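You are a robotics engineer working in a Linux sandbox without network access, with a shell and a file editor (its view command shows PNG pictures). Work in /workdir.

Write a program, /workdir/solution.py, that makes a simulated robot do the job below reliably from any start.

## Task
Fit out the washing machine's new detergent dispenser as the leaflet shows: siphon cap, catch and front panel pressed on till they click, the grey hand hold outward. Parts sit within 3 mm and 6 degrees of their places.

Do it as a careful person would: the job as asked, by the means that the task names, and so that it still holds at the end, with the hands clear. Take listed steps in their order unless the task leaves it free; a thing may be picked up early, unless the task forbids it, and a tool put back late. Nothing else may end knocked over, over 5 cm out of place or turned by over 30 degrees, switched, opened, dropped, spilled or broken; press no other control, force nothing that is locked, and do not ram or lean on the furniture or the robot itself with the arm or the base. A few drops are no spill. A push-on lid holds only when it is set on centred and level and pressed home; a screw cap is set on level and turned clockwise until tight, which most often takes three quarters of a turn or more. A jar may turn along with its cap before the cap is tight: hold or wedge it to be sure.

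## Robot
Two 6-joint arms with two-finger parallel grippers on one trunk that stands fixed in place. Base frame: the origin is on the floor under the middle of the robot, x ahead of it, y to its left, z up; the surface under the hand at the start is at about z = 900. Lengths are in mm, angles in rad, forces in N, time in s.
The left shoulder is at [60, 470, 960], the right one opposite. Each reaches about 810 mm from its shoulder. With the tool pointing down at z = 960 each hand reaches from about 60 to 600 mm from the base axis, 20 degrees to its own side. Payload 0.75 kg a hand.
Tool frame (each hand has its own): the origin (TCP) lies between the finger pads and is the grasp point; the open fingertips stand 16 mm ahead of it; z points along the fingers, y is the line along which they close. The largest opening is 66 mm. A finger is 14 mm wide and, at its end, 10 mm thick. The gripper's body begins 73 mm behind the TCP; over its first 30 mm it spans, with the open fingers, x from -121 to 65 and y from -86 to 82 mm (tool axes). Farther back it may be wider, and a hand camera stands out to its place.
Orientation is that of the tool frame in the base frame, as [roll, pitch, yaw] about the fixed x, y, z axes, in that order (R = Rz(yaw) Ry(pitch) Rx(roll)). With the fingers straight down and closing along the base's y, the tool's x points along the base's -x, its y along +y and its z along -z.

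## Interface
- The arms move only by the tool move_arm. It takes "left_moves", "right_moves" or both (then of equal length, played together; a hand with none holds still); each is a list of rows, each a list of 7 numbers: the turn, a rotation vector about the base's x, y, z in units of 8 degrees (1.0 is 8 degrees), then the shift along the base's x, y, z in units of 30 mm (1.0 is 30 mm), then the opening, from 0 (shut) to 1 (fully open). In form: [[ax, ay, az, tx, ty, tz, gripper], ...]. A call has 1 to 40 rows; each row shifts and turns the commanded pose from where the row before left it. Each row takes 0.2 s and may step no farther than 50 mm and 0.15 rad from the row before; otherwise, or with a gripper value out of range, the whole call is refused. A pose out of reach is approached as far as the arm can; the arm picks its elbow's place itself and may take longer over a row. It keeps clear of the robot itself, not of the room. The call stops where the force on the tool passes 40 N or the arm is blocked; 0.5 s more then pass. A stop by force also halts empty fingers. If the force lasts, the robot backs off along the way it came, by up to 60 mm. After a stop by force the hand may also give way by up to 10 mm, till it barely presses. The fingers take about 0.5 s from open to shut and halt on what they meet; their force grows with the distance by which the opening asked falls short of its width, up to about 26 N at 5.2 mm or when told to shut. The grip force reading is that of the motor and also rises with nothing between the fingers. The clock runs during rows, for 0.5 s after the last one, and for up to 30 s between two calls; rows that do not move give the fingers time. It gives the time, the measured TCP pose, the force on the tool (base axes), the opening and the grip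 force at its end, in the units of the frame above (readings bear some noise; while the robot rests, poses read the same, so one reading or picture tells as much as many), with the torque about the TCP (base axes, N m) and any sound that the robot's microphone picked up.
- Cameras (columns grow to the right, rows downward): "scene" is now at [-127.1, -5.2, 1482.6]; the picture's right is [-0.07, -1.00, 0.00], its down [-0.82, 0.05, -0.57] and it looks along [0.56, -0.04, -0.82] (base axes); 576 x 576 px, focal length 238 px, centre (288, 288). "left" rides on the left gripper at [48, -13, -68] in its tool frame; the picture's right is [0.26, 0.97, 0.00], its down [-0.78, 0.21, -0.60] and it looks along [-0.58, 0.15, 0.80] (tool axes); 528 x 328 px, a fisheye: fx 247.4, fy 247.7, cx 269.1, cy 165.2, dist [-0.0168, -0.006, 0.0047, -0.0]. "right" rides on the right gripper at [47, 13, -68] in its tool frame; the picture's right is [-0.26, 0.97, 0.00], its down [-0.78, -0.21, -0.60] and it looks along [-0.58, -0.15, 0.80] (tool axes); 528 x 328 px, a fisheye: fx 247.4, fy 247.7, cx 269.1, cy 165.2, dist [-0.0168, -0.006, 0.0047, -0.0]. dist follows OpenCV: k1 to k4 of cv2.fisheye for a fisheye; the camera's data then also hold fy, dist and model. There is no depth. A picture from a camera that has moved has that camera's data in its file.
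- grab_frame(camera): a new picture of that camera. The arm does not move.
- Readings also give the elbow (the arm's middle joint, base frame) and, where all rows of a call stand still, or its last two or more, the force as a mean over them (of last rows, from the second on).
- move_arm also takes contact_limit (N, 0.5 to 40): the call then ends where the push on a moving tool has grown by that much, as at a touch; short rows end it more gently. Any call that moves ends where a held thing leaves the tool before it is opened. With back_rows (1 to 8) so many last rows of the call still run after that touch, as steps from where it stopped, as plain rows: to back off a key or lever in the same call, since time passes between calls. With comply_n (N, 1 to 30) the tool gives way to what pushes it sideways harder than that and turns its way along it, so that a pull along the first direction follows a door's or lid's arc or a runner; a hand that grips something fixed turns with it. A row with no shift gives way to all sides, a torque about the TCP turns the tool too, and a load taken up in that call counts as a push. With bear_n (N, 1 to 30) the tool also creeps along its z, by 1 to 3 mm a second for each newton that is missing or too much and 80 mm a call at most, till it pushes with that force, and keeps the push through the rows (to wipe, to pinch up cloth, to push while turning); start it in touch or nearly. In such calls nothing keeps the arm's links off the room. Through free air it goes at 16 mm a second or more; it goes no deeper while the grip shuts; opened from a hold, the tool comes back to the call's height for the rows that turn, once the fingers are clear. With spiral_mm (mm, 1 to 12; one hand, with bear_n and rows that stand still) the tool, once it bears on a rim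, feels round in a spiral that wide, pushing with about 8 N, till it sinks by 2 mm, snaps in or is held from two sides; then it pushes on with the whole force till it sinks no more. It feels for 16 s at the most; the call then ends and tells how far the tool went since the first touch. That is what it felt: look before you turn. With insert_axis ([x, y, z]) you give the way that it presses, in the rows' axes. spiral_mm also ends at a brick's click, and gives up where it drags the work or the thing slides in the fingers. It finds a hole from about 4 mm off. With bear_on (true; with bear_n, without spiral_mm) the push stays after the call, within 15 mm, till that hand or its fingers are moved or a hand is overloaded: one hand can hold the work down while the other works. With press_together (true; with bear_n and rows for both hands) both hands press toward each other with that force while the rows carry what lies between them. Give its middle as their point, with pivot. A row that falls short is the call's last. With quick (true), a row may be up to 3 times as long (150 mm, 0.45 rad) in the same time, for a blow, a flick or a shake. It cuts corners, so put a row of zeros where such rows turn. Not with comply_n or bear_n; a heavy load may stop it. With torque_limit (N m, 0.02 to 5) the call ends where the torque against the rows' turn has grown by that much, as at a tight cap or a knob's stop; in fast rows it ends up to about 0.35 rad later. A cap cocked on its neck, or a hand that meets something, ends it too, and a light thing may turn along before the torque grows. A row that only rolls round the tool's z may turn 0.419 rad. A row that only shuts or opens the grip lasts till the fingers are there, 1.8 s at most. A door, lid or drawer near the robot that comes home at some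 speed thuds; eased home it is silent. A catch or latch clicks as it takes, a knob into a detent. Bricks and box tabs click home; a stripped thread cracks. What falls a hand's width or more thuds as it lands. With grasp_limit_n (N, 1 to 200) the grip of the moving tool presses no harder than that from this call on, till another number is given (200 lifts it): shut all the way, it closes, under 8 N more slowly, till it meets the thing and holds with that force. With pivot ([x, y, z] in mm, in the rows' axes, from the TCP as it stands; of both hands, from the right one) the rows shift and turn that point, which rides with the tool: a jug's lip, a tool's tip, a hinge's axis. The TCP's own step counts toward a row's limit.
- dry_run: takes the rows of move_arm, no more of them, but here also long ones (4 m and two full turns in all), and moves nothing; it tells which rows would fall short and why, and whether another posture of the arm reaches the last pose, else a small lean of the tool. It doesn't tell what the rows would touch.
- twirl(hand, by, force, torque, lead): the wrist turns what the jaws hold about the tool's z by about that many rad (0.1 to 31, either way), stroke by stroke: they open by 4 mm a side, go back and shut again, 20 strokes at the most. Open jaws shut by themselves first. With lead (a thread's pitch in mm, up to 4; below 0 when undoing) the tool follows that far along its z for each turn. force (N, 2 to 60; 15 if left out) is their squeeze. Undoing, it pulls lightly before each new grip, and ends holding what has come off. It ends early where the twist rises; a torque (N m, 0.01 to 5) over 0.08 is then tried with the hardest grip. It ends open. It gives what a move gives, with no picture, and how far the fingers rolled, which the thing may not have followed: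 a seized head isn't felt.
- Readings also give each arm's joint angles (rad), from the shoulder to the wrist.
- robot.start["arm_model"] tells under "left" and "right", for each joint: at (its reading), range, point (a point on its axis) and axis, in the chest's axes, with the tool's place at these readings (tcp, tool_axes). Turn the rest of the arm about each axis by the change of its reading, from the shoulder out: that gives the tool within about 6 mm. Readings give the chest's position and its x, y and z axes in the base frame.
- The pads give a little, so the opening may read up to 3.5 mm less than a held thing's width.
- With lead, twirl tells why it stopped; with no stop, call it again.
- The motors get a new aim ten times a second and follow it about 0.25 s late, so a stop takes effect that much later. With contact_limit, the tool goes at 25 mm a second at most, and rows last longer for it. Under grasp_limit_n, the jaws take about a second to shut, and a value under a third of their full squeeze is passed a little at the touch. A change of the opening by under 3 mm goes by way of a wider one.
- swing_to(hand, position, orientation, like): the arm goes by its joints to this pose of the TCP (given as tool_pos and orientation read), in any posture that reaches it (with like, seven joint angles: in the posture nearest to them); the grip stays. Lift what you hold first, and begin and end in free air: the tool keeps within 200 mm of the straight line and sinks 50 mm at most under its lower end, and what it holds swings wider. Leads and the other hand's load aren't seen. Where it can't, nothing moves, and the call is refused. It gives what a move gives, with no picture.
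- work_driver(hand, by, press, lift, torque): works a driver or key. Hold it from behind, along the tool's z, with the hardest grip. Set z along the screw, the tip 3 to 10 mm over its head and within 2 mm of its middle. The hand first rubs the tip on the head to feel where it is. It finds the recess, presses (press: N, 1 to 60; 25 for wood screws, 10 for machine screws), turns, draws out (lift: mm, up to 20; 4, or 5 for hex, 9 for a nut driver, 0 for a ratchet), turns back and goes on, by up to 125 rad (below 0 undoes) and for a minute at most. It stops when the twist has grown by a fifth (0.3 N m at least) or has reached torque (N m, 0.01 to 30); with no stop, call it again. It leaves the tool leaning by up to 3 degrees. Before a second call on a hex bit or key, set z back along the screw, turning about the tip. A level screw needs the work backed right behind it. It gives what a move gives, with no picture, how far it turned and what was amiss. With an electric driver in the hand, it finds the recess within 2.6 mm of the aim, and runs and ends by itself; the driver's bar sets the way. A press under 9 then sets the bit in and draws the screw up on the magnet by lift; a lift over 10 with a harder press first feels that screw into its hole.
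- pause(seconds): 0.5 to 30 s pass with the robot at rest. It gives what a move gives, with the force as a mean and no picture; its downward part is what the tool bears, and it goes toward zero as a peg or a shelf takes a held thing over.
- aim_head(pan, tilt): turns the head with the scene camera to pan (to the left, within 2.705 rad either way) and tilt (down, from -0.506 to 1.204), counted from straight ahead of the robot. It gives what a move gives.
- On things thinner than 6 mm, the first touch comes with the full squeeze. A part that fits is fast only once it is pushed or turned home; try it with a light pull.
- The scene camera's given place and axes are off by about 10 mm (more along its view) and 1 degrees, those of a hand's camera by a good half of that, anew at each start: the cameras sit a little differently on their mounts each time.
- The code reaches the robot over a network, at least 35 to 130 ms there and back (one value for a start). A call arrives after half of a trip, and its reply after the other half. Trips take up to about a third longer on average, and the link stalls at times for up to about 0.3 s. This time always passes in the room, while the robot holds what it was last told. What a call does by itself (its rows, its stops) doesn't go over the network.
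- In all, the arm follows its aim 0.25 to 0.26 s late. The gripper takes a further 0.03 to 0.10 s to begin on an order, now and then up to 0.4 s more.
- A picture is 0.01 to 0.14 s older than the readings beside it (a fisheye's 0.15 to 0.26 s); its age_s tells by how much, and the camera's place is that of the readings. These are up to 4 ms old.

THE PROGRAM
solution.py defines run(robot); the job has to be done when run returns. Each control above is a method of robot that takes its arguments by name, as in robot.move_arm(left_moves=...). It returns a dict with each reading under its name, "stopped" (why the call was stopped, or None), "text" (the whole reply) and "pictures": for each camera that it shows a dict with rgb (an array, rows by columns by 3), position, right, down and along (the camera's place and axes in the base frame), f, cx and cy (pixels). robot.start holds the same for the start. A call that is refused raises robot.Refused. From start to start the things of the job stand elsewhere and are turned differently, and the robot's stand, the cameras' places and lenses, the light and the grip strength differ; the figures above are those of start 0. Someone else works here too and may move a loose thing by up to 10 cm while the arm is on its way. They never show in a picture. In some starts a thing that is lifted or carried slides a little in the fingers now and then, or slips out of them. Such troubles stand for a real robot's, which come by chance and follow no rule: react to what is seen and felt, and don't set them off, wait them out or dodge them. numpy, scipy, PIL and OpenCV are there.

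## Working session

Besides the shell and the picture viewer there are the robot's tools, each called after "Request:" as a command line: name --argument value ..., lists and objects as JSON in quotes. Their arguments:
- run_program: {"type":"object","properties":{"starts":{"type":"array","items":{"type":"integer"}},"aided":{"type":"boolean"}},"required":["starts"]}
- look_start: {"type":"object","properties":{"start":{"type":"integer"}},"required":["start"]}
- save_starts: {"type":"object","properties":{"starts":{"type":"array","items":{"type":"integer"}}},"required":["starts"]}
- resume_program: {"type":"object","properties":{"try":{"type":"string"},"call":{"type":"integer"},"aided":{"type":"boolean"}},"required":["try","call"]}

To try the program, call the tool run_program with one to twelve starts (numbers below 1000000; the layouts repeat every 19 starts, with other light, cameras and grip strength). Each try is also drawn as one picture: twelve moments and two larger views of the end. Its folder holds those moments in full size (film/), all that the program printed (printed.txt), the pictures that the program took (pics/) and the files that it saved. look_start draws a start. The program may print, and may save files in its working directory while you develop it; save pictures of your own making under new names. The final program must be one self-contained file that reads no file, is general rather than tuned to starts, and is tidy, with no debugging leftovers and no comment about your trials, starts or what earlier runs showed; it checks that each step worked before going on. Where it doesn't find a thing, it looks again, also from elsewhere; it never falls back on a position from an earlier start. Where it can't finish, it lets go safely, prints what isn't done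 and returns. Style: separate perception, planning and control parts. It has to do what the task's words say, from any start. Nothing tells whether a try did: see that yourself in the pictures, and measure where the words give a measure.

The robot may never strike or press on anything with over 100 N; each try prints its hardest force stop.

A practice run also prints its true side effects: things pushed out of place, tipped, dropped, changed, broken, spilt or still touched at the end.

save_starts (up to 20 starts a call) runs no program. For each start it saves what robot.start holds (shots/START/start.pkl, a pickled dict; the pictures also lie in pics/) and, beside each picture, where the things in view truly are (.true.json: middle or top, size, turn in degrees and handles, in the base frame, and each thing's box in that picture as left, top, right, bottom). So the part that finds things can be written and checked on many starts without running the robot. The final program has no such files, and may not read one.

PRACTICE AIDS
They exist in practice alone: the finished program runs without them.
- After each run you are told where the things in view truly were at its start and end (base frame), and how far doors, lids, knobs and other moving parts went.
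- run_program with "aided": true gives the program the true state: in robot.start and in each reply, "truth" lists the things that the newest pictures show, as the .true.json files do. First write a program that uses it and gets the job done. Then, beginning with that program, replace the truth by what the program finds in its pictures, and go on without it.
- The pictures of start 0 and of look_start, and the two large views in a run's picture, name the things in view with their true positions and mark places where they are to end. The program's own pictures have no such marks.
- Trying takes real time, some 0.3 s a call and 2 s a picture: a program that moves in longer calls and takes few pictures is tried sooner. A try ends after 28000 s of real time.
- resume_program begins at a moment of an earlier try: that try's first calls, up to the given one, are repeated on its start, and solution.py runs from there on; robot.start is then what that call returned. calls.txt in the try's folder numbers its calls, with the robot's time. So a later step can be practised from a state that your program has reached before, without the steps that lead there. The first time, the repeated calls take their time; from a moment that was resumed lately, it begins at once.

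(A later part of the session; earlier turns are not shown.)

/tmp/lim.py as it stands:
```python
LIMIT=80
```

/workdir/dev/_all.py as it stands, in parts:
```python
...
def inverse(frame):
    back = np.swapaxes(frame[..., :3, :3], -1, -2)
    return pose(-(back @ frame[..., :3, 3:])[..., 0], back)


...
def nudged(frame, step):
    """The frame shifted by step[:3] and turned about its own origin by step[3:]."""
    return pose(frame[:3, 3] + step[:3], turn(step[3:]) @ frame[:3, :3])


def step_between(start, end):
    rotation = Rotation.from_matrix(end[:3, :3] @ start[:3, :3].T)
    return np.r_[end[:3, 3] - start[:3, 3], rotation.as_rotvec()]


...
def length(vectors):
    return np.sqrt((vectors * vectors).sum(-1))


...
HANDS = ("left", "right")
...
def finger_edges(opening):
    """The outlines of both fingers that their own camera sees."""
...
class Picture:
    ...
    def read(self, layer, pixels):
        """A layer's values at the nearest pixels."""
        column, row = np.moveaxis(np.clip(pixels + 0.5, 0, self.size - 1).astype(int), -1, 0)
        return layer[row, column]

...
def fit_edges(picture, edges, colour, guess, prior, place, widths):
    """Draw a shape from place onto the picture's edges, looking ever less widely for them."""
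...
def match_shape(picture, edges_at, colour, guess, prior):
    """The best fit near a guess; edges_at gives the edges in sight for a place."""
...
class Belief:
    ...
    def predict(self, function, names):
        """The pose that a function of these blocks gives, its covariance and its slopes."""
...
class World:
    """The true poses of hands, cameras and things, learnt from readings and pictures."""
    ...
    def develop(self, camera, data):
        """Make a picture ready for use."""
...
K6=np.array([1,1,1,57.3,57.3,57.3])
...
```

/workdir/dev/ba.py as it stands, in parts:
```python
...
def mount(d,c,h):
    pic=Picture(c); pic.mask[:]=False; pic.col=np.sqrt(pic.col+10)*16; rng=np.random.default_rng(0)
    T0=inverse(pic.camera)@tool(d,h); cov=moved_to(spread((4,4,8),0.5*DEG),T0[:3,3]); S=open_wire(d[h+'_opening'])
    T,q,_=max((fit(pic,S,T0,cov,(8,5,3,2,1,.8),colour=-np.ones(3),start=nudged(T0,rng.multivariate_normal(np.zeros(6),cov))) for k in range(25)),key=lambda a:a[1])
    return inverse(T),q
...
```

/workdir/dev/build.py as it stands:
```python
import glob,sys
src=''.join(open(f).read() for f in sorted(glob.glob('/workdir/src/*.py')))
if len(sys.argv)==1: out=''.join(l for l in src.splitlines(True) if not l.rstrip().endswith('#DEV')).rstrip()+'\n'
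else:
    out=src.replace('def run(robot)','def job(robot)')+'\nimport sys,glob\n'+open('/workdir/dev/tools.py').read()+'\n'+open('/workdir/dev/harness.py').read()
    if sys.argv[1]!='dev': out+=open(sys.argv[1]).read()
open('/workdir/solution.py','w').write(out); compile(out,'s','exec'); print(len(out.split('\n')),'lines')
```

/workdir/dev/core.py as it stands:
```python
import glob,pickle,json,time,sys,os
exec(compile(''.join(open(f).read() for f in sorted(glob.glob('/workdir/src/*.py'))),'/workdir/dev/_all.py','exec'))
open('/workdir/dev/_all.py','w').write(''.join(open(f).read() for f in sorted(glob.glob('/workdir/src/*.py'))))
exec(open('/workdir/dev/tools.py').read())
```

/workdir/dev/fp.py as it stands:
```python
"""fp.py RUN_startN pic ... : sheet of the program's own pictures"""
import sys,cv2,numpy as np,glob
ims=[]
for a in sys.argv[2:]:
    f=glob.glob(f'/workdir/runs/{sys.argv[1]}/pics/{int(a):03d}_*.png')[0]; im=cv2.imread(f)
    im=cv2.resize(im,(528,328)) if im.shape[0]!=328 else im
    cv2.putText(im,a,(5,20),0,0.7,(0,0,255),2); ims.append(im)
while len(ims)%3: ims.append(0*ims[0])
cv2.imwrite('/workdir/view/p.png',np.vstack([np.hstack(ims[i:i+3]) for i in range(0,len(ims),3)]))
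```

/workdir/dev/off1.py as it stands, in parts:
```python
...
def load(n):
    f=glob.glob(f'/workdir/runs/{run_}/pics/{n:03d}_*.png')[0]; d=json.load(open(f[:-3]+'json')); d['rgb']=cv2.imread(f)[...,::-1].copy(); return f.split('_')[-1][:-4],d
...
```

View /workdir/view/a.png

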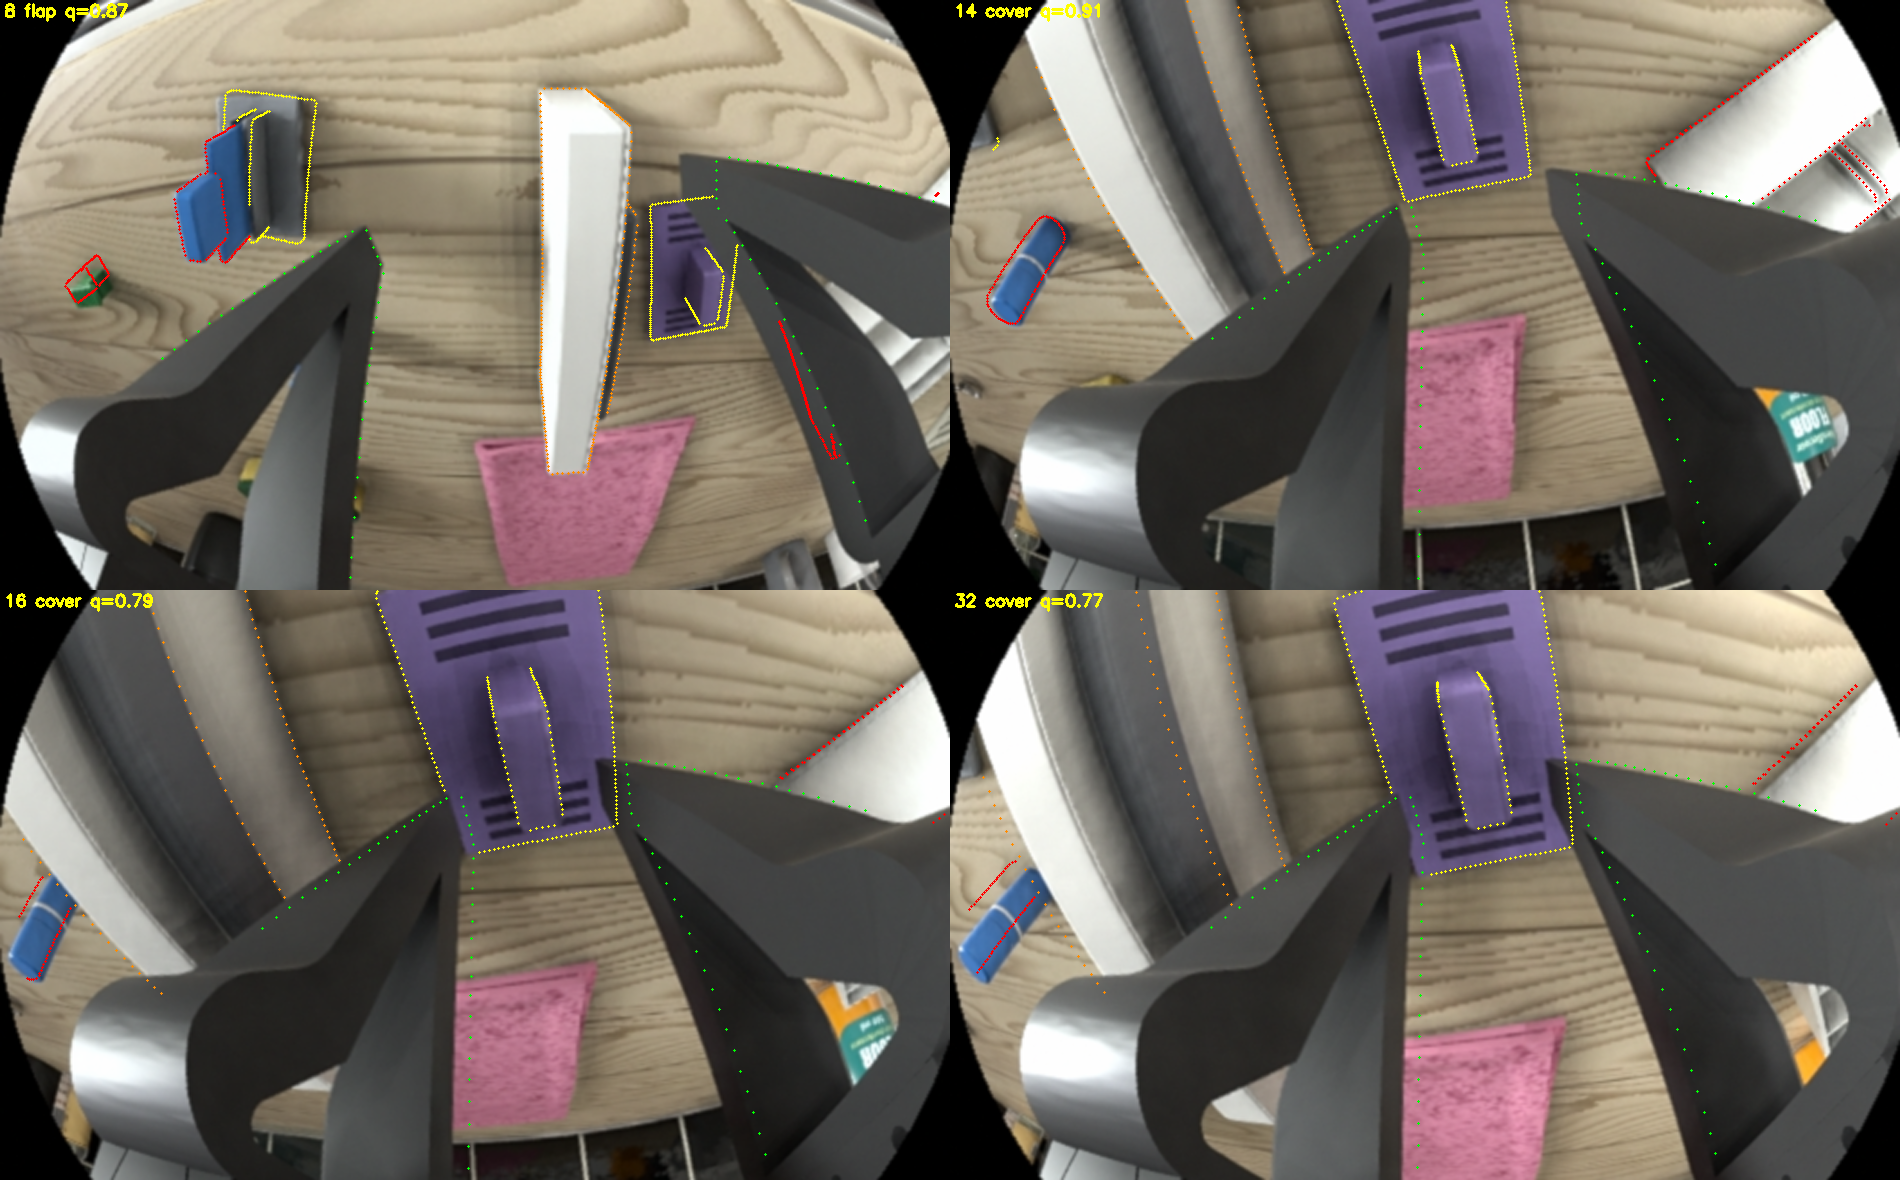

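```bash
cd /workdir && cat src/d_pictures.py; ls shots | sort -n | tr '\n' ' '
```

```text
# =============================================================================
# Perception: pictures
# =============================================================================
# For each colour, the mix of white-balanced red, green and blue that sets it off.
MIXES = {"blue": (-0.5, 0, 0.5), "green": (-0.45, 0.9, -0.45), "purple": (0, -0.9, 0.9),
         "white": (-1.36, 0, 1.8), "dark": (-0.3, -0.3, -0.3)}
WHITE_TINT = np.array([0.28, -0.03])  # white against the wood: blueness and greenness
GOOD_FIT, SURE_FIT = 0.5, 0.82


def ramp(value, low, high):
    return np.clip((value - low) / (high - low), 0, 1)


class Picture:
    """One picture with its lens. Points are given in the camera's frame."""

    def __init__(self, name, data):
        self.name = name
        axes = np.array([data["right"], data["down"], data["along"]], float).T
        self.read_pose = pose(data["position"], Rotation.from_matrix(axes).as_matrix())
        self.focal = np.array([data["f"], data.get("fy", data["f"])])
        self.centre = np.array([data["cx"], data["cy"]])
        self.bend = data.get("dist")
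        self.rgb = cv2.GaussianBlur(data["rgb"].astype(np.float32), (0, 0), 0.6)
        self.size = np.array(self.rgb.shape[1::-1])
        red, green, blue = np.moveaxis(np.log(self.rgb + 6), -1, 0)
        self.tint = np.stack([blue - red, green - (red + blue) / 2], -1)
        self.shade = self.rgb.mean(-1)
        self.shade /= np.percentile(self.shade, 80)
        self.share, self.layers = {}, {}
        self.explained = np.zeros(self.shade.shape, bool)  # pixels of the job's own things

    def balance(self, wood):
        """Sort the pixels into colours, given the tint of the counter's wood."""
        u, v = np.moveaxis(self.tint - wood, -1, 0).astype(np.float32)
        lit = ramp(self.shade, 0.3, 0.45)
        plain, bluish = lit * (1 - ramp(np.abs(v), 0.08, 0.18)), ramp(np.abs(u), 0.07, 0.15)
        self.share = {"wood": plain * (1 - bluish),
                      "white": plain * bluish * (u > 0) * (1 - ramp(u, 0.5, 0.7)),
                      "blue": ramp(u, 0.5, 0.85) * ramp(v, -0.25, -0.15),
                      "green": ramp(v, 0.15, 0.4) * ramp(u, 0, 0.15),
                      "purple": ramp(-v, 0.12, 0.25) * ramp(u, 0.2, 0.35),
                      "cloth": ramp(-v, 0.12, 0.25) * (1 - ramp(u, 0.2, 0.35)),
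                      "dark": 1 - lit}
        u, v = wood + WHITE_TINT
        around = cv2.GaussianBlur(self.rgb.mean(-1), (0, 0), 8) + 0.3 * np.percentile(self.rgb, 80)
        balanced = self.rgb * np.exp([u / 2, -v, -u / 2]) * 1.3 / around[..., None]
        self.layers = {colour: np.dstack([balanced @ mix, self.shade]).astype(np.float32)
                       for colour, mix in MIXES.items()}

    def project(self, points):
        if self.bend is None:
            return points[..., :2] / np.maximum(points[..., 2:], 1) * self.focal + self.centre
        radius = length(points[..., :2]) + 1e-9
        angle = np.arctan2(radius, points[..., 2])
        angle = np.where(angle < 1.07, angle * np.polyval([*self.bend[::-1], 1], angle ** 2), 9)
        return points[..., :2] * (angle / radius)[..., None] * self.focal + self.centre

    def shows(self, pixels, border=3):
        return ((pixels >= border) & (pixels < self.size - 1 - border)).all(-1)

    def read(self, layer, pixels):
        """A layer's values at the nearest pixels."""
        column, row = np.moveaxis(np.clip(pixels + 0.5, 0, self.size - 1).astype(int), -1, 0)
        return layer[row, column]

    def cover(self, points, grow=0):
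        """The pixels inside the hull of some points."""
        mask = np.zeros(self.shade.shape, np.uint8)
        pixels = self.project(points)
        pixels = pixels[self.shows(pixels, -300)]
        if len(pixels) > 2:
            cv2.fillConvexPoly(mask, cv2.convexHull(np.rint(pixels).astype(np.int32)), 1)
        return cv2.dilate(mask, np.ones((2 * grow + 1, 2 * grow + 1))) > 0

    def filling(self, points, colour, ignored):
        """How well a colour fills the hull of some points, with bare wood all round it."""
        inside, around = self.cover(points), self.cover(points, 5) & ~self.cover(points, 1)
        inside, around = inside & ~ignored, around & ~ignored
        own, wood = self.share[colour], self.share["wood"]
        return own[inside].sum() / (inside.sum() + 1) + (wood - own)[around].sum() / (around.sum() + 1)


def hand_hold_agrees(picture, place, hidden):
    """Up to 1 if the panel, placed so, has its grey hand hold where the picture has it, and
    down to -1 if that is on the other side. hidden tells which points other things hide."""
    eye, vote = inverse(place)[:3, 3], 0.0
    for side in (-1, 1):
        facing = side * eye[0] > 0.3 * eye[2]
        if side * eye[0] < -0.12 * eye[2]:
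            continue
        spots = ((13.5, 55), (9, 20)) if facing else ((13, 57), (0, 68))
        lines = apply(place, [[(side * x, y, z) for y in range(-42, 43, 6)] for x, z in spots])
        pixels = picture.project(lines)
        hold, white = picture.read(picture.shade, pixels)
        telling = (picture.shows(pixels) & ~hidden(lines.reshape(-1, 3)).reshape(2, -1)).all(0)
        wood = picture.read(picture.share["wood"], pixels[0])
        grey = ramp(-hold / (white + 0.01), -0.85, -0.65) * (1 - wood)
        vote -= side * (2 * grey - 1)[telling & (white > 0.3)].sum() / len(telling)
    return np.clip(vote, -1, 1)


class Probe:
    """Where the picture has edges, across each edge of a shape placed before the camera."""

    def __init__(self, picture, edges, colour, place, reach):
        points = apply(place, edges.point)
        pixels = picture.project(points)
        shown = picture.shows(pixels)
        edges, points, pixels = edges[shown], points[shown], pixels[shown]
        self.count = len(edges)
        if not self.count:
            return
        # How each pixel moves when its point moves along the camera's axes.
        flow = (picture.project(points[:, None] + 0.01 * np.eye(3)) - pixels[:, None]) / 0.01
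        along, inward = (np.einsum("ij,ijk->ik", way @ place[:3, :3].T, flow)
                         for way in (edges.tangent, edges.inward))
        along = unit(along)
        across = along[:, ::-1] * (-1, 1)
        across *= np.where((across * inward).sum(1) < 0, -1, 1)[:, None]
        by_shift = np.einsum("ijk,ik->ij", flow, across)
        # The last column lets all outlines swell or shrink a little, as blur makes them.
        self.slopes = np.c_[by_shift, np.cross(points - place[:3, 3], by_shift), np.ones(len(edges))]

        stations = np.arange(-reach - 1, reach + 1.1, 0.5)
        lines = pixels[:, None] + stations[:, None] * across[:, None]
        profile = sum(cv2.remap(picture.layers[colour], np.float32(lines + side * along[:, None]),
                                None, cv2.INTER_LINEAR, borderMode=cv2.BORDER_REPLICATE)
                      for side in (-1.5, 0, 1.5)) / 3
        tinted, shaded = np.moveaxis(profile[:, 2:] - profile[:, :-2], -1, 0)
        outermost, of_top = edges.outermost[:, None], edges.of_top[:, None]
        lit_top = of_top & (colour == "white")
        inner = np.where(lit_top, np.maximum(shaded, -0.3 * shaded), 0.6 * np.abs(shaded))
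        rise = np.where(outermost, np.maximum(tinted, 0) + 0.3 * np.abs(shaded), inner)
        before, here, after = rise[:, :-2], rise[:, 1:-1], rise[:, 2:]
        peak = (here > before) & (here >= after)
        between_stations = 0.25 * (before - after) / np.minimum(before + after - 2 * here, -1e-6)
        self.offsets = np.where(peak, stations[2:-2] + between_stations, 0)
        self.strength = np.where(peak, here ** 2 / (here ** 2 + 0.04 ** 2), 0)
        self.telling = edges.outermost | (edges.of_top & (colour == "white"))

    def likelihood(self, step, width):
        miss = self.offsets - (self.slopes @ step)[:, None]
        return self.strength * np.exp(-0.5 * (miss / width) ** 2)


@dataclass
class Match:
    """How well a shape fits a picture."""
    place: np.ndarray  # in the camera's frame
    covariance: np.ndarray
    quality: float  # about the share of its outlines that lie on edges of the picture
    surprise: float  # squared standard deviations from the guess
    count: int

    @property
    def merit(self):
        return self.quality - 0.002 * self.surprise


def fit_edges(picture, edges, colour, guess, prior, place, widths):
    """Draw a shape from place onto the picture's edges, looking ever less widely for them."""
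    known = np.diag(np.full(7, 0.25 ** -2))
    known[:6, :6] = np.linalg.inv(prior)
    for width in widths:
        probe = Probe(picture, edges, colour, place, np.ceil(2.5 * width))
        if probe.count < 8:
            return Match(place, prior, 0, 0, 0)
        step, strayed = np.zeros(7), np.r_[step_between(guess, place), 0]
        for _ in range(5):
            likelihood = probe.likelihood(step, width)
            total = likelihood.sum(1)
            weight = total / (total + 0.25) * np.where(probe.telling, 1, 0.4) / (2 * width ** 2)
            target = (likelihood * probe.offsets).sum(1) / (total + 1e-9)
            weighted = probe.slopes.T * weight
            information = weighted @ probe.slopes + known
            step = np.linalg.solve(information, weighted @ target - known @ strayed)
        place = nudged(place, step[:6])
    agreement = probe.likelihood(step, 1.0).max(1)[probe.telling]
    strayed = step_between(guess, place)
    return Match(place, np.linalg.inv(information)[:6, :6], agreement.sum() / (len(agreement) + 2),
                 strayed @ known[:6, :6] @ strayed, probe.count)


def match_shape(picture, edges_at, colour, guess, prior):
    """The best fit near a guess; edges_at gives the edges in sight for a place."""
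    def best_from(starts, edges, widths):
        few = edges[::len(edges) // 150 + 1]
        rough = max((fit_edges(picture, few, colour, guess, prior, start, widths)
                     for start in starts), key=lambda match: match.merit)
        edges = edges_at(rough.place)
        return fit_edges(picture, edges, colour, guess, prior, rough.place, (1.5, 1, 0.8)), edges

    edges = edges_at(guess)
    if len(edges) < 8:
        return Match(guess, prior, 0, 0, 0)
    steps = np.random.default_rng(0).multivariate_normal(np.zeros(6), prior, 24)
    starts = np.array([guess] + [nudged(guess, 1.2 * step) for step in steps])
    pixels = picture.project(apply(starts, edges.point[::max(1, len(edges) // 12)]))
    doubt = np.median(length(pixels[1:] - pixels[0]))
    widths = (6, 3.5, 2, 1.2) if doubt > 5 else (3.5, 2, 1.2)
    match, edges = best_from(starts[:int(np.clip(1.5 * doubt, 2, 25))], edges, widths)
    # A fit may catch on the wrong one of some parallel edges, so try it shifted along them.
    while doubt > 4 and match.count and match.quality < SURE_FIT:
        hops = [shifted(match.place, axis * hop * np.sqrt(axis @ prior[:3, :3] @ axis))
                for axis in match.place[:3, :3].T for hop in (-1.8, -1.1, -0.5, 0.5, 1.1, 1.8)]
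        other, edges = best_from(hops, edges, widths[-3:])
        if other.merit < match.merit + 0.02:
            break
        match = other
    return match


def likely_places(picture, from_base, kind, rest, area, ignored, count=3):
    """Places in an area of the counter where a thing, resting so, would cover its colour
    and little more. Pixels that are ignored tell nothing either way."""
    shape, own = kind.shape, picture.share[kind.colour] * ~ignored
    pace = np.clip(shape.radius / 14, 3, 8)
    spots = np.stack(np.meshgrid(*(np.arange(low, high, pace) for low, high in area),
                                 COUNTER + apply(rest, shape.middle)[2]), -1).reshape(-1, 3)
    pixels = picture.project(apply(from_base, spots))
    spots = spots[picture.shows(pixels) & (picture.read(own, pixels) > 0.4)]
    if not len(spots):
        return []

    inside = apply(rest, shape.samples(36, inset=1.5 if kind.colour != "white" else 2.5))
    inside = inside[inside[:, 2] > 3 * kind.rest]
    corners = apply(rest, shape.corners)
    low, high = corners.min(0), corners.max(0)
    gap = 3 + 1.5 * np.median(length(apply(from_base, spots))) / picture.focal[0]
    ring = np.array([(x, y, z) for z in (0, high[2]) for x, y in itertools.product(
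        *(np.linspace(a - gap, b + gap, 5) for a, b in zip(low[:2], high[:2])))
        if not (low[0] - gap < x < high[0] + gap and low[1] - gap < y < high[1] + gap)])
    inner = np.where(ignored, 0.3, own)
    outer = np.where(ignored, -0.1, 0.3 * picture.share["wood"] - own)

    yaws = np.arange(0, np.pi, max(5 * DEG, 1.5 * pace / length(high - low) * 2))
    scores = np.zeros((len(yaws), len(spots)))
    for score, yaw in zip(scores, yaws):
        places = from_base @ on_counter(spots[:, 0], spots[:, 1], yaw)
        pixels = picture.project(apply(places, inside))
        score += np.where(picture.shows(pixels), picture.read(inner, pixels), 0.3).mean(1)
        good = score > 0.45
        around = picture.read(outer, picture.project(apply(places[good], ring)))
        score[good] += around.reshape(-1, 2, len(ring) // 2).max(1).mean(1)
    found = []
    while len(found) < count and scores.max() > 0.5:
        turned, at = np.unravel_index(scores.argmax(), scores.shape)
        found.append(on_counter(*spots[at, :2], yaws[turned]) @ rest)
        alike = np.abs(wrapped(2 * (yaws - yaws[turned]))) < 50 * DEG
        scores[np.ix_(alike | (len(kind.turns) > 2), length(spots - spots[at]) < 25)] = 0
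    return found


0 1 2 3 4 5 6 7 8 9 10 11 12 13 14 15 16 17 18 65 68 71 
```

Request:
save_starts --starts '[65,66,67,68,69,70,71,72,73,74,75,76,77,78,79,80,81,82,83,84]'

```text
shots/65: start.pkl, pics/000_scene.true.json, pics/000_right.true.json, pics/000_left.true.json
shots/66: start.pkl, pics/000_scene.true.json, pics/000_right.true.json, pics/000_left.true.json
shots/67: start.pkl, pics/000_scene.true.json, pics/000_right.true.json, pics/000_left.true.json
shots/68: start.pkl, pics/000_scene.true.json, pics/000_right.true.json, pics/000_left.true.json
shots/69: start.pkl, pics/000_scene.true.json, pics/000_right.true.json, pics/000_left.true.json
shots/70: start.pkl, pics/000_scene.true.json, pics/000_right.true.json, pics/000_left.true.json
shots/71: start.pkl, pics/000_scene.true.json, pics/000_right.true.json, pics/000_left.true.json
shots/72: start.pkl, pics/000_scene.true.json, pics/000_right.true.json, pics/000_left.true.json
shots/73: start.pkl, pics/000_scene.true.json, pics/000_right.true.json, pics/000_left.true.json
shots/74: start.pkl, pics/000_scene.true.json, pics/000_right.true.json, pics/000_left.true.json
shots/75: start.pkl, pics/000_scene.true.json, pics/000_right.true.json, pics/000_left.true.json
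shots/76: start.pkl, pics/000_scene.true.json, pics/000_right.true.json, pics/000_left.true.json
shots/77: start.pkl, pics/000_scene.true.json, pics/000_right.true.json, pics/000_left.true.json
shots/78: start.pkl, pics/000_scene.true.json, pics/000_right.true.json, pics/000_left.true.json
shots/79: start.pkl, pics/000_scene.true.json, pics/000_right.true.json, pics/000_left.true.json
shots/80: start.pkl, pics/000_scene.true.json, pics/000_right.true.json, pics/000_left.true.json
shots/81: start.pkl, pics/000_scene.true.json, pics/000_right.true.json, pics/000_left.true.json
shots/82: start.pkl, pics/000_scene.true.json, pics/000_right.true.json, pics/000_left.true.json
shots/83: start.pkl, pics/000_scene.true.json, pics/000_right.true.json, pics/000_left.true.json
shots/84: start.pkl, pics/000_scene.true.json, pics/000_right.true.json, pics/000_left.true.json
```

```bash
cd /workdir && cat > dev/fing.py <<'EOF'
exec(open('/workdir/dev/core.py').read())
import time
def pics(n):
    S=pickle.load(open(f'/workdir/shots/{n}/start.pkl','rb')); W=World(S)
    for h in HANDS:
        W.finger_looks[h]=9
        yield h,W,W.develop(h,S['pictures'][h])
for n in sorted(map(int,os.listdir('/workdir/shots'))):
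    for h,W,p in pics(n):
        guess,prior,slopes=W.belief.predict(lambda: inverse(nudged(W.mount[h],W.belief['mount',h])),[('mount',h)])
        e=finger_edges(W.opening[h]); t=time.time()
        m=match_shape(p,lambda _:e,'dark',guess,prior); t1=time.time()-t; t=time.time()
        steps=np.random.default_rng(1).multivariate_normal(np.zeros(6),prior,150)
        ms=sorted((fit_edges(p,e,'dark',guess,prior,nudged(guess,1.5*s),(6,3.5,2,1.2,0.8)) for s in steps),key=lambda m:-m.merit)
        b=ms[0]; hits=sum(length(step_between(b.place,x.place)[:3])<1.5 for x in ms)
        sec=next((x for x in ms if length(step_between(b.place,x.place)[:3])>3),b)
        d=length(step_between(b.place,m.place)[:3])
        print(n,h[0],f'q {m.quality:.2f} s {m.surprise:.0f} | best {b.quality:.2f} s {b.surprise:.0f} hits {hits} second {sec.merit:.2f}',step_between(guess,b.place)*K6,f'diff {d:.1f}','<<<' if d>1.5 else '',f'{t1:.1f} {time.time()-t:.1f}')
EOF
python3 dev/fing.py
```

```text
0 l q 0.87 s 2 | best 0.87 s 2 hits 24 second 0.78 [ 0.98  0.05 -3.69 -0.15 -0.51  0.47] diff 0.0  0.3 2.1
0 r q 0.91 s 1 | best 0.91 s 1 hits 24 second 0.74 [-0.76 -0.76  2.61 -0.13  0.47  0.1 ] diff 0.0  0.2 2.1
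1 l q 0.92 s 5 | best 0.92 s 5 hits 16 second 0.66 [-0.85 -4.45 -9.96  0.84 -0.19 -0.33] diff 0.0  0.3 1.6
1 r q 0.88 s 6 | best 0.88 s 6 hits 8 second 0.65 [ 8.48  7.58  2.59 -0.2  -0.24 -0.47] diff 0.0  0.2 2.0
2 l q 0.93 s 2 | best 0.93 s 2 hits 12 second 0.71 [ 2.46  0.14 -8.1   0.37  0.31 -0.27] diff 0.0  0.2 1.9
2 r q 0.92 s 4 | best 0.92 s 4 hits 34 second 0.71 [-2.17  6.78  2.   -0.41 -0.24 -0.54] diff 0.0  0.2 2.5
3 l q 0.96 s 3 | best 0.97 s 3 hits 29 second 0.80 [ 7.02  1.6   5.42 -0.31  0.04 -0.16] diff 0.0  0.2 1.6
3 r q 0.96 s 4 | best 0.96 s 4 hits 12 second 0.65 [-8.12 -4.41 -4.71  0.07 -0.43 -0.21] diff 0.0  0.2 2.3
4 l q 0.95 s 2 | best 0.95 s 2 hits 23 second 0.64 [ 1.61  2.15  0.72 -0.41  0.01  0.57] diff 0.0  0.2 2.5
4 r q 0.90 s 2 | best 0.90 s 2 hits 25 second 0.67 [-0.6  -1.24 10.99 -0.29  0.04 -0.45] diff 0.0  0.2 1.8
5 l q 0.97 s 1 | best 0.97 s 1 hits 24 second 0.74 [ 2.77 -1.63  5.42  0.13 -0.   -0.43] diff 0.0  0.2 1.8
5 r q 0.97 s 2 | best 0.97 s 2 hits 22 second 0.71 [-1.13 -1.28  0.84  0.12 -0.74  0.05] diff 0.0  0.3 1.6
6 l q 0.95 s 2 | best 0.95 s 2 hits 22 second 0.75 [ 2.44  5.5   2.11 -0.31  0.1  -0.28] diff 0.0  0.2 1.7
6 r q 0.96 s 3 | best 0.96 s 3 hits 28 second 0.79 [-1.42 -2.47  8.14 -0.19  0.24 -0.67] diff 0.0  0.2 1.7
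7 l q 0.95 s 3 | best 0.95 s 3 hits 16 second 0.71 [ 2.72 -1.61 -6.68  0.44 -0.31 -0.43] diff 0.0  0.2 1.7
7 r q 0.92 s 7 | best 0.92 s 7 hits 24 second 0.66 [-3.31  5.24 10.91  0.89 -0.39  0.43] diff 0.0  0.2 2.0
8 l q 0.94 s 5 | best 0.94 s 5 hits 7 second 0.62 [-7.33  0.16 -6.12  0.7  -0.35 -0.41] diff 0.0  0.2 2.1
8 r q 0.94 s 2 | best 0.94 s 2 hits 9 second 0.66 [ -2.19  -2.93 -10.09   0.31  -0.21   0.33] diff 0.0  0.2 2.0
9 l q 0.96 s 3 | best 0.96 s 3 hits 18 second 0.73 [ 5.45 -1.67  1.71  0.26 -0.43  0.26] diff 0.0  0.2 1.5
9 r q 0.89 s 1 | best 0.89 s 1 hits 23 second 0.67 [ 1.78 -0.85 -8.28 -0.09 -0.15 -0.28] diff 0.0  0.2 1.5
10 l q 0.92 s 1 | best 0.92 s 1 hits 17 second 0.66 [-3.48 -0.44 -0.39  0.36 -0.33  0.07] diff 0.0  0.2 1.6
10 r q 0.92 s 1 | best 0.92 s 1 hits 22 second 0.66 [ 1.2   2.65 -0.72  0.42 -0.19  0.01] diff 0.0  0.2 1.5
11 l q 0.96 s 1 | best 0.96 s 1 hits 18 second 0.69 [-0.03  1.78 -7.47 -0.15  0.02 -0.11] diff 0.0  0.2 1.5
11 r q 0.97 s 3 | best 0.97 s 3 hits 19 second 0.79 [-2.41 -0.76 -4.61  0.49 -0.34  0.53] diff 0.0  0.2 1.6
12 l q 0.96 s 1 | best 0.96 s 1 hits 19 second 0.76 [ 1.7  -0.46  1.47 -0.1  -0.26  0.29] diff 0.0  0.2 1.4
12 r q 0.94 s 1 | best 0.94 s 1 hits 27 second 0.74 [-2.72  1.54  6.1   0.32  0.07  0.19] diff 0.0  0.2 1.4
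13 l q 0.95 s 1 | best 0.95 s 1 hits 21 second 0.80 [-0.17  5.27 -2.2  -0.23  0.03  0.04] diff 0.0  0.1 1.6
13 r q 0.97 s 2 | best 0.97 s 2 hits 28 second 0.74 [ 0.04  3.06  3.87  0.23 -0.35  0.55] diff 0.0  0.2 1.8
14 l q 0.93 s 2 | best 0.93 s 2 hits 22 second 0.83 [ 0.09 -1.37  5.88  0.04 -0.66  0.11] diff 0.0  0.2 1.7
14 r q 0.87 s 3 | best 0.87 s 3 hits 6 second 0.64 [-4.37 -5.29 -8.41  0.24 -0.13 -0.37] diff 0.0  0.2 2.1
15 l q 0.94 s 1 | best 0.94 s 1 hits 36 second 0.79 [0.47 4.67 5.53 0.04 0.14 0.21] diff 0.0  0.3 2.4
15 r q 0.90 s 0 | best 0.90 s 0 hits 26 second 0.68 [-0.1  -0.54  0.46  0.12 -0.05  0.06] diff 0.0  0.3 1.8
16 l q 0.97 s 4 | best 0.97 s 4 hits 12 second 0.69 [ 0.27 -5.25 -1.18  0.62  0.05 -0.63] diff 0.0  0.2 1.7
16 r q 0.97 s 3 | best 0.97 s 3 hits 26 second 0.76 [ 0.48  1.37 14.09  0.16 -0.05  0.5 ] diff 0.0  0.2 2.2
17 l q 0.90 s 1 | best 0.90 s 1 hits 23 second 0.79 [-0.64  0.22  0.06  0.27 -0.42 -0.09] diff 0.0  0.3 2.0
17 r q 0.90 s 9 | best 0.90 s 9 hits 4 second 0.61 [  3.34   1.83 -24.34   0.67  -0.35  -0.33] diff 0.0  0.3 1.9
18 l q 0.97 s 3 | best 0.97 s 3 hits 23 second 0.71 [ 1.84 -3.24  4.67  0.48  0.59  0.29] diff 0.0  0.3 1.8
18 r q 0.95 s 2 | best 0.95 s 2 hits 13 second 0.80 [3.72 1.05 3.04 0.23 0.22 0.4 ] diff 0.0  0.2 1.7
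65 l q 0.91 s 2 | best 0.91 s 2 hits 16 second 0.64 [-0.17  2.19 -9.1   0.41  0.04  0.38] diff 0.0  0.2 1.6
65 r q 0.95 s 4 | best 0.95 s 4 hits 15 second 0.72 [ 1.28 -3.65 -5.03 -0.13 -0.4   0.85] diff 0.0  0.2 1.5
66 l q 0.96 s 1 | best 0.96 s 1 hits 31 second 0.79 [ 1.08  2.55  8.25 -0.03 -0.25 -0.07] diff 0.1  0.2 1.9
66 r q 0.94 s 4 | best 0.94 s 4 hits 26 second 0.68 [-3.76  3.58 13.27 -0.27 -0.43  0.42] diff 0.0  0.1 1.4
67 l q 0.91 s 3 | best 0.91 s 3 hits 13 second 0.66 [ 2.15 -1.14 -5.64  0.27  0.04 -0.69] diff 0.0  0.2 1.5
67 r q 0.93 s 2 | best 0.93 s 2 hits 33 second 0.68 [ 0.26  3.46  4.16  0.44 -0.08  0.31] diff 0.0  0.2 1.4
68 l q 0.96 s 4 | best 0.96 s 4 hits 17 second 0.68 [-5.23  1.15  1.   -0.11 -0.38 -0.74] diff 0.0  0.2 1.4
68 r q 0.95 s 2 | best 0.95 s 2 hits 27 second 0.70 [-0.3  -3.34 -4.18 -0.49 -0.22 -0.1 ] diff 0.0  0.2 1.6
69 l q 0.92 s 4 | best 0.92 s 4 hits 12 second 0.67 [  1.19  -1.51 -15.66   0.67  -0.03   0.08] diff 0.0  0.2 1.5
69 r q 0.94 s 5 | best 0.94 s 5 hits 13 second 0.73 [-1.91 -5.59 17.3   0.1  -0.37 -0.01] diff 0.0  0.2 1.5
70 l q 0.97 s 4 | best 0.97 s 4 hits 23 second 0.82 [ 2.18 -2.17 15.09  0.53  0.08 -0.26] diff 0.0  0.2 1.5
70 r q 0.96 s 1 | best 0.96 s 1 hits 21 second 0.77 [ 1.85  1.53 -3.77 -0.16 -0.09 -0.26] diff 0.0  0.2 2.0
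71 l q 0.96 s 2 | best 0.96 s 2 hits 20 second 0.74 [ -0.62   2.02 -10.15   0.13   0.31  -0.11] diff 0.0  0.1 1.6
71 r q 0.90 s 4 | best 0.90 s 4 hits 13 second 0.64 [  1.68  -1.54 -11.28  -0.03   0.02  -0.79] diff 0.0  0.2 1.6
72 l q 0.93 s 4 | best 0.93 s 4 hits 16 second 0.68 [ 0.07  6.31 15.93 -0.16 -0.24 -0.2 ] diff 0.0  0.2 1.5
72 r q 0.91 s 3 | best 0.92 s 3 hits 24 second 0.68 [-0.17 -2.51 -1.98  0.33 -0.72  0.32] diff 0.0  0.2 2.1
73 l q 0.94 s 11 | best 0.94 s 11 hits 3 second 0.67 [13.    7.41 -1.16 -0.07  0.91  0.34] diff 0.0  0.3 1.6
73 r q 0.95 s 1 | best 0.95 s 1 hits 22 second 0.81 [-0.6   3.65 -6.85  0.04  0.09 -0.11] diff 0.0  0.2 1.5
74 l q 0.94 s 4 | best 0.94 s 4 hits 15 second 0.82 [ 5.71 -7.3  -2.53  0.04 -0.3   0.25] diff 0.0  0.2 1.6
74 r q 0.97 s 5 | best 0.97 s 5 hits 13 second 0.73 [ 0.32 -7.56  9.04  0.76 -0.33 -0.12] diff 0.0  0.2 1.5
75 l q 0.97 s 2 | best 0.97 s 2 hits 22 second 0.71 [-2.36 -1.17 12.3  -0.26 -0.1  -0.2 ] diff 0.0  0.2 1.4
75 r q 0.96 s 2 | best 0.96 s 2 hits 21 second 0.83 [-3.28 -2.5  -7.67  0.43  0.04 -0.21] diff 0.0  0.2 1.4
76 l q 0.92 s 1 | best 0.92 s 1 hits 22 second 0.69 [-0.58 -0.23 -5.21 -0.24  0.01  0.16] diff 0.0  0.2 1.8
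76 r q 0.91 s 3 | best 0.91 s 3 hits 15 second 0.73 [ 1.35 -2.72  0.04  0.5  -0.46  0.46] diff 0.0  0.2 1.4
77 l q 0.92 s 3 | best 0.92 s 3 hits 34 second 0.67 [-0.63  3.61  0.42 -0.1  -0.02 -0.76] diff 0.0  0.2 1.6
77 r q 0.76 s 19 | best 0.88 s 5 hits 7 second 0.72 [ 8.4  -4.96 -6.89  0.37 -0.23 -0.15] diff 11.1 <<< 0.3 1.5
78 l q 0.97 s 3 | best 0.97 s 3 hits 21 second 0.77 [-1.62 -3.33 12.97  0.23 -0.31 -0.26] diff 0.0  0.1 1.5
78 r q 0.95 s 4 | best 0.95 s 4 hits 21 second 0.77 [-1.62  6.59  8.73 -0.36  0.48 -0.43] diff 0.0  0.2 1.6
79 l q 0.95 s 2 | best 0.95 s 2 hits 18 second 0.67 [-5.    2.61  8.29  0.26  0.11  0.11] diff 0.0  0.2 1.4
79 r q 0.95 s 1 | best 0.95 s 1 hits 24 second 0.81 [-2.55  0.71  6.86 -0.12  0.19 -0.37] diff 0.0  0.2 1.6
80 l q 0.95 s 3 | best 0.95 s 3 hits 21 second 0.80 [ 5.22  0.22  6.43  0.37 -0.09  0.57] diff 0.0  0.2 1.5
80 r q 0.82 s 2 | best 0.82 s 2 hits 27 second 0.72 [-0.37  2.51  3.    0.66 -0.18  0.05] diff 0.0  0.2 1.6
81 l q 0.96 s 0 | best 0.96 s 0 hits 21 second 0.67 [ 0.41 -0.45 -3.89  0.28  0.02  0.03] diff 0.0  0.2 1.5
81 r q 0.96 s 3 | best 0.96 s 3 hits 11 second 0.76 [ 5.66  2.08 -8.35 -0.18  0.46 -0.06] diff 0.0  0.2 1.5
82 l q 0.93 s 7 | best 0.93 s 7 hits 9 second 0.64 [ -0.28   0.75 -22.51   0.42  -0.48   0.02] diff 0.0  0.2 1.5
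82 r q 0.96 s 5 | best 0.96 s 5 hits 24 second 0.76 [ 2.75 -8.77  3.06  0.73  0.38 -0.12] diff 0.0  0.1 1.7
83 l q 0.95 s 2 | best 0.96 s 2 hits 24 second 0.70 [-3.67 -0.75 -4.67  0.45 -0.31 -0.26] diff 0.0  0.2 1.4
83 r q 0.92 s 3 | best 0.92 s 3 hits 14 second 0.68 [ 3.5  -3.11 -7.38  0.51 -0.08 -0.53] diff 0.0  0.2 1.6
84 l q 0.95 s 1 | best 0.95 s 1 hits 15 second 0.69 [-4.14 -0.81  4.64  0.05 -0.25 -0.2 ] diff 0.0  0.2 1.4
84 r q 0.96 s 1 | best 0.96 s 1 hits 19 second 0.73 [-3.28 -3.58 -4.21  0.2  -0.09  0.24] diff 0.0  0.1 1.4
```

```bash
cd /workdir && ls runs/036_start79/pics/*.png | sed 's/.*\///; s/_.*//' | tr '\n' ' ' | cut -c1-1000; python3 dev/fp.py 036_start79 98 104 109 119 143 199 266 344 422 437 447 456
```

```text
000 000 000 006 009 012 015 020 023 026 030 032 039 045 047 052 056 058 067 071 073 079 086 092 094 098 102 104 109 119 126 136 138 143 146 156 159 162 167 169 173 183 187 192 196 199 203 206 216 221 224 230 232 236 240 242 244 251 256 258 266 270 275 286 289 297 301 305 314 317 320 324 329 334 340 344 354 357 364 370 374 380 384 395 400 403 405 409 415 422 431 435 437 443 447 454 456 460 465 473 475 477 479 483 491 493 495 498 500 502 504 507 509 512 514 517 520 523 526 528 536 538 543 545 547 550 558 561 563 567 570 572 574 576 580 588 596 600 605 609 611 617 620 622 624 629 633 635 637 640 646 648 651 653 657 660 664 666 668 670 673 677 679 681 683 688 696 699 701 704 708 717 719 722 728 732 736 739 741 743 745 747 756 762 764 766 768 771 777 780 789 796 799 801 803 807 809 811 814 822 826 828 832 835 837 839 842 844 849 851 853 859 866 
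```

View /workdir/view/p.png

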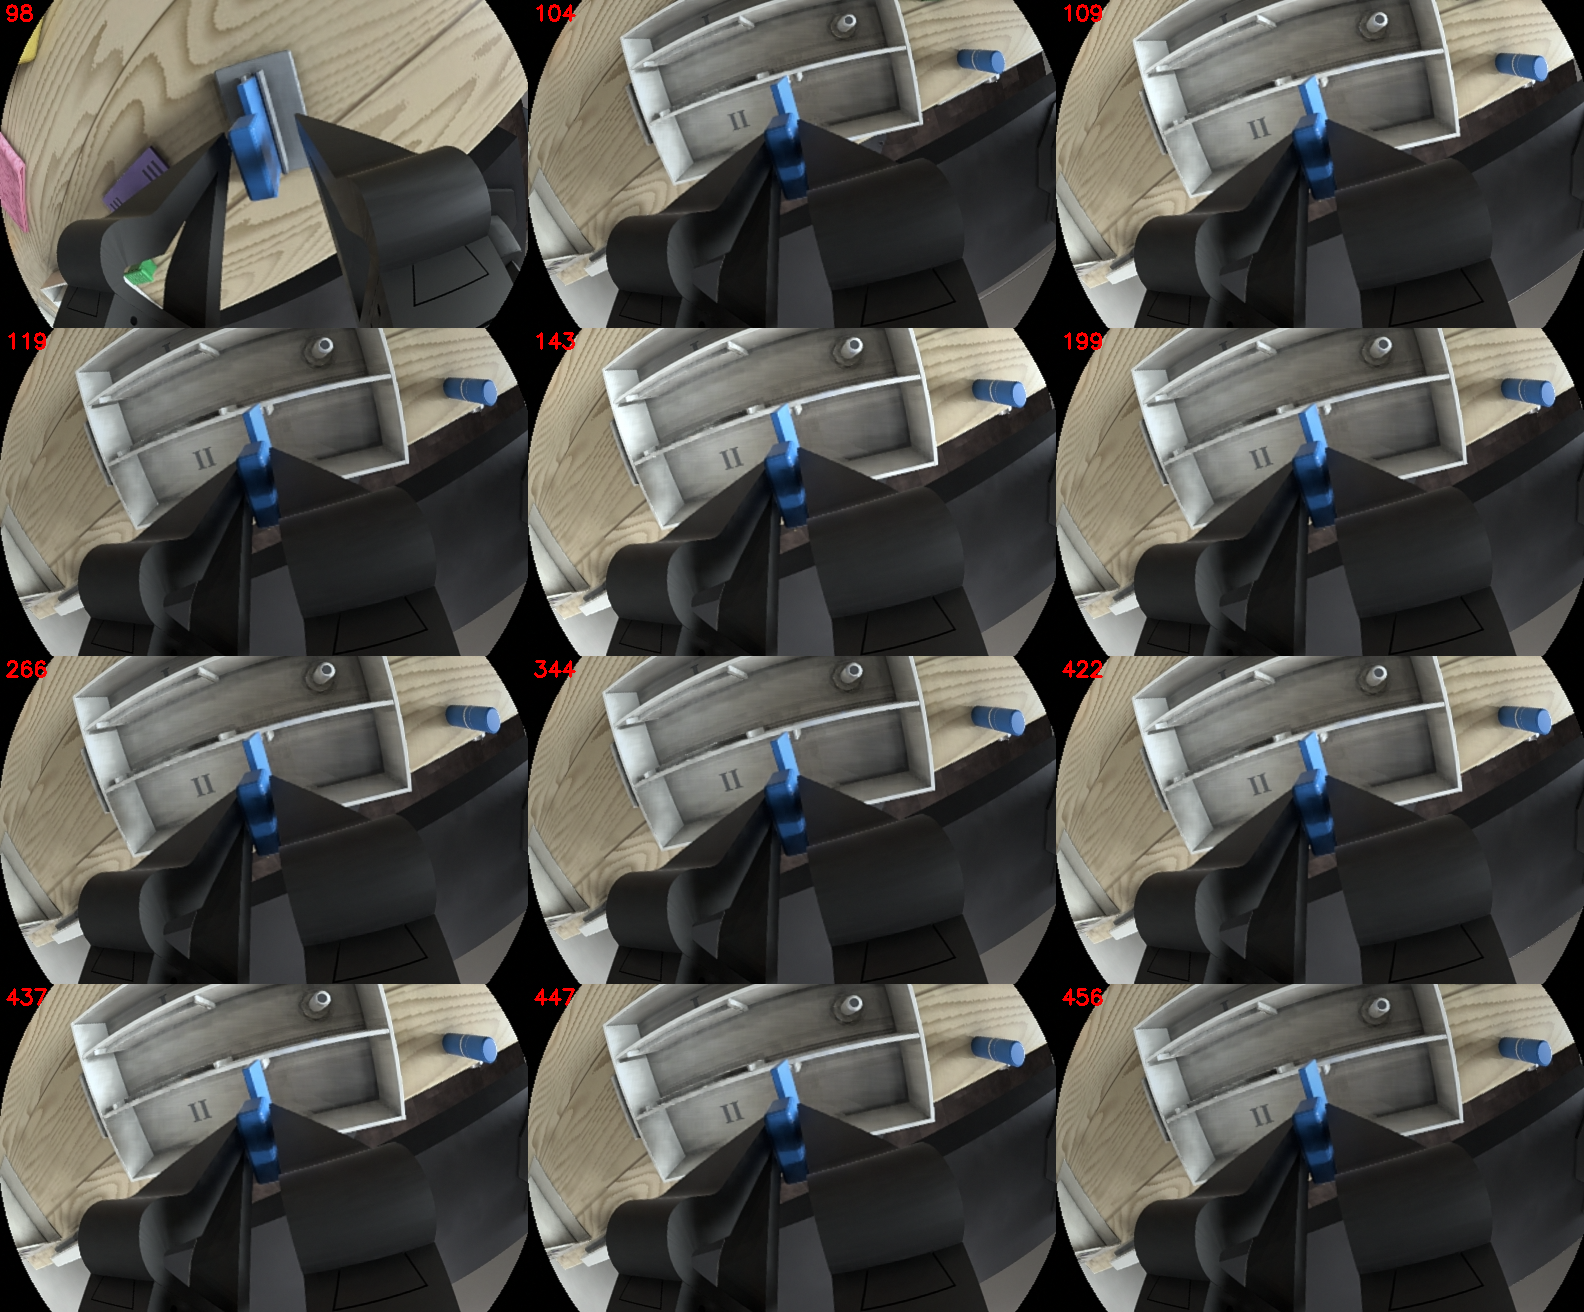

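```bash
cd /workdir && echo "LIMIT=230" > /tmp/lim.py; python3 dev/build.py /tmp/lim.py; python3 dev/fp.py 036_start79 460 465 473 475 477 479 483 491 493 495 498 500
```

```text
2340 lines
```

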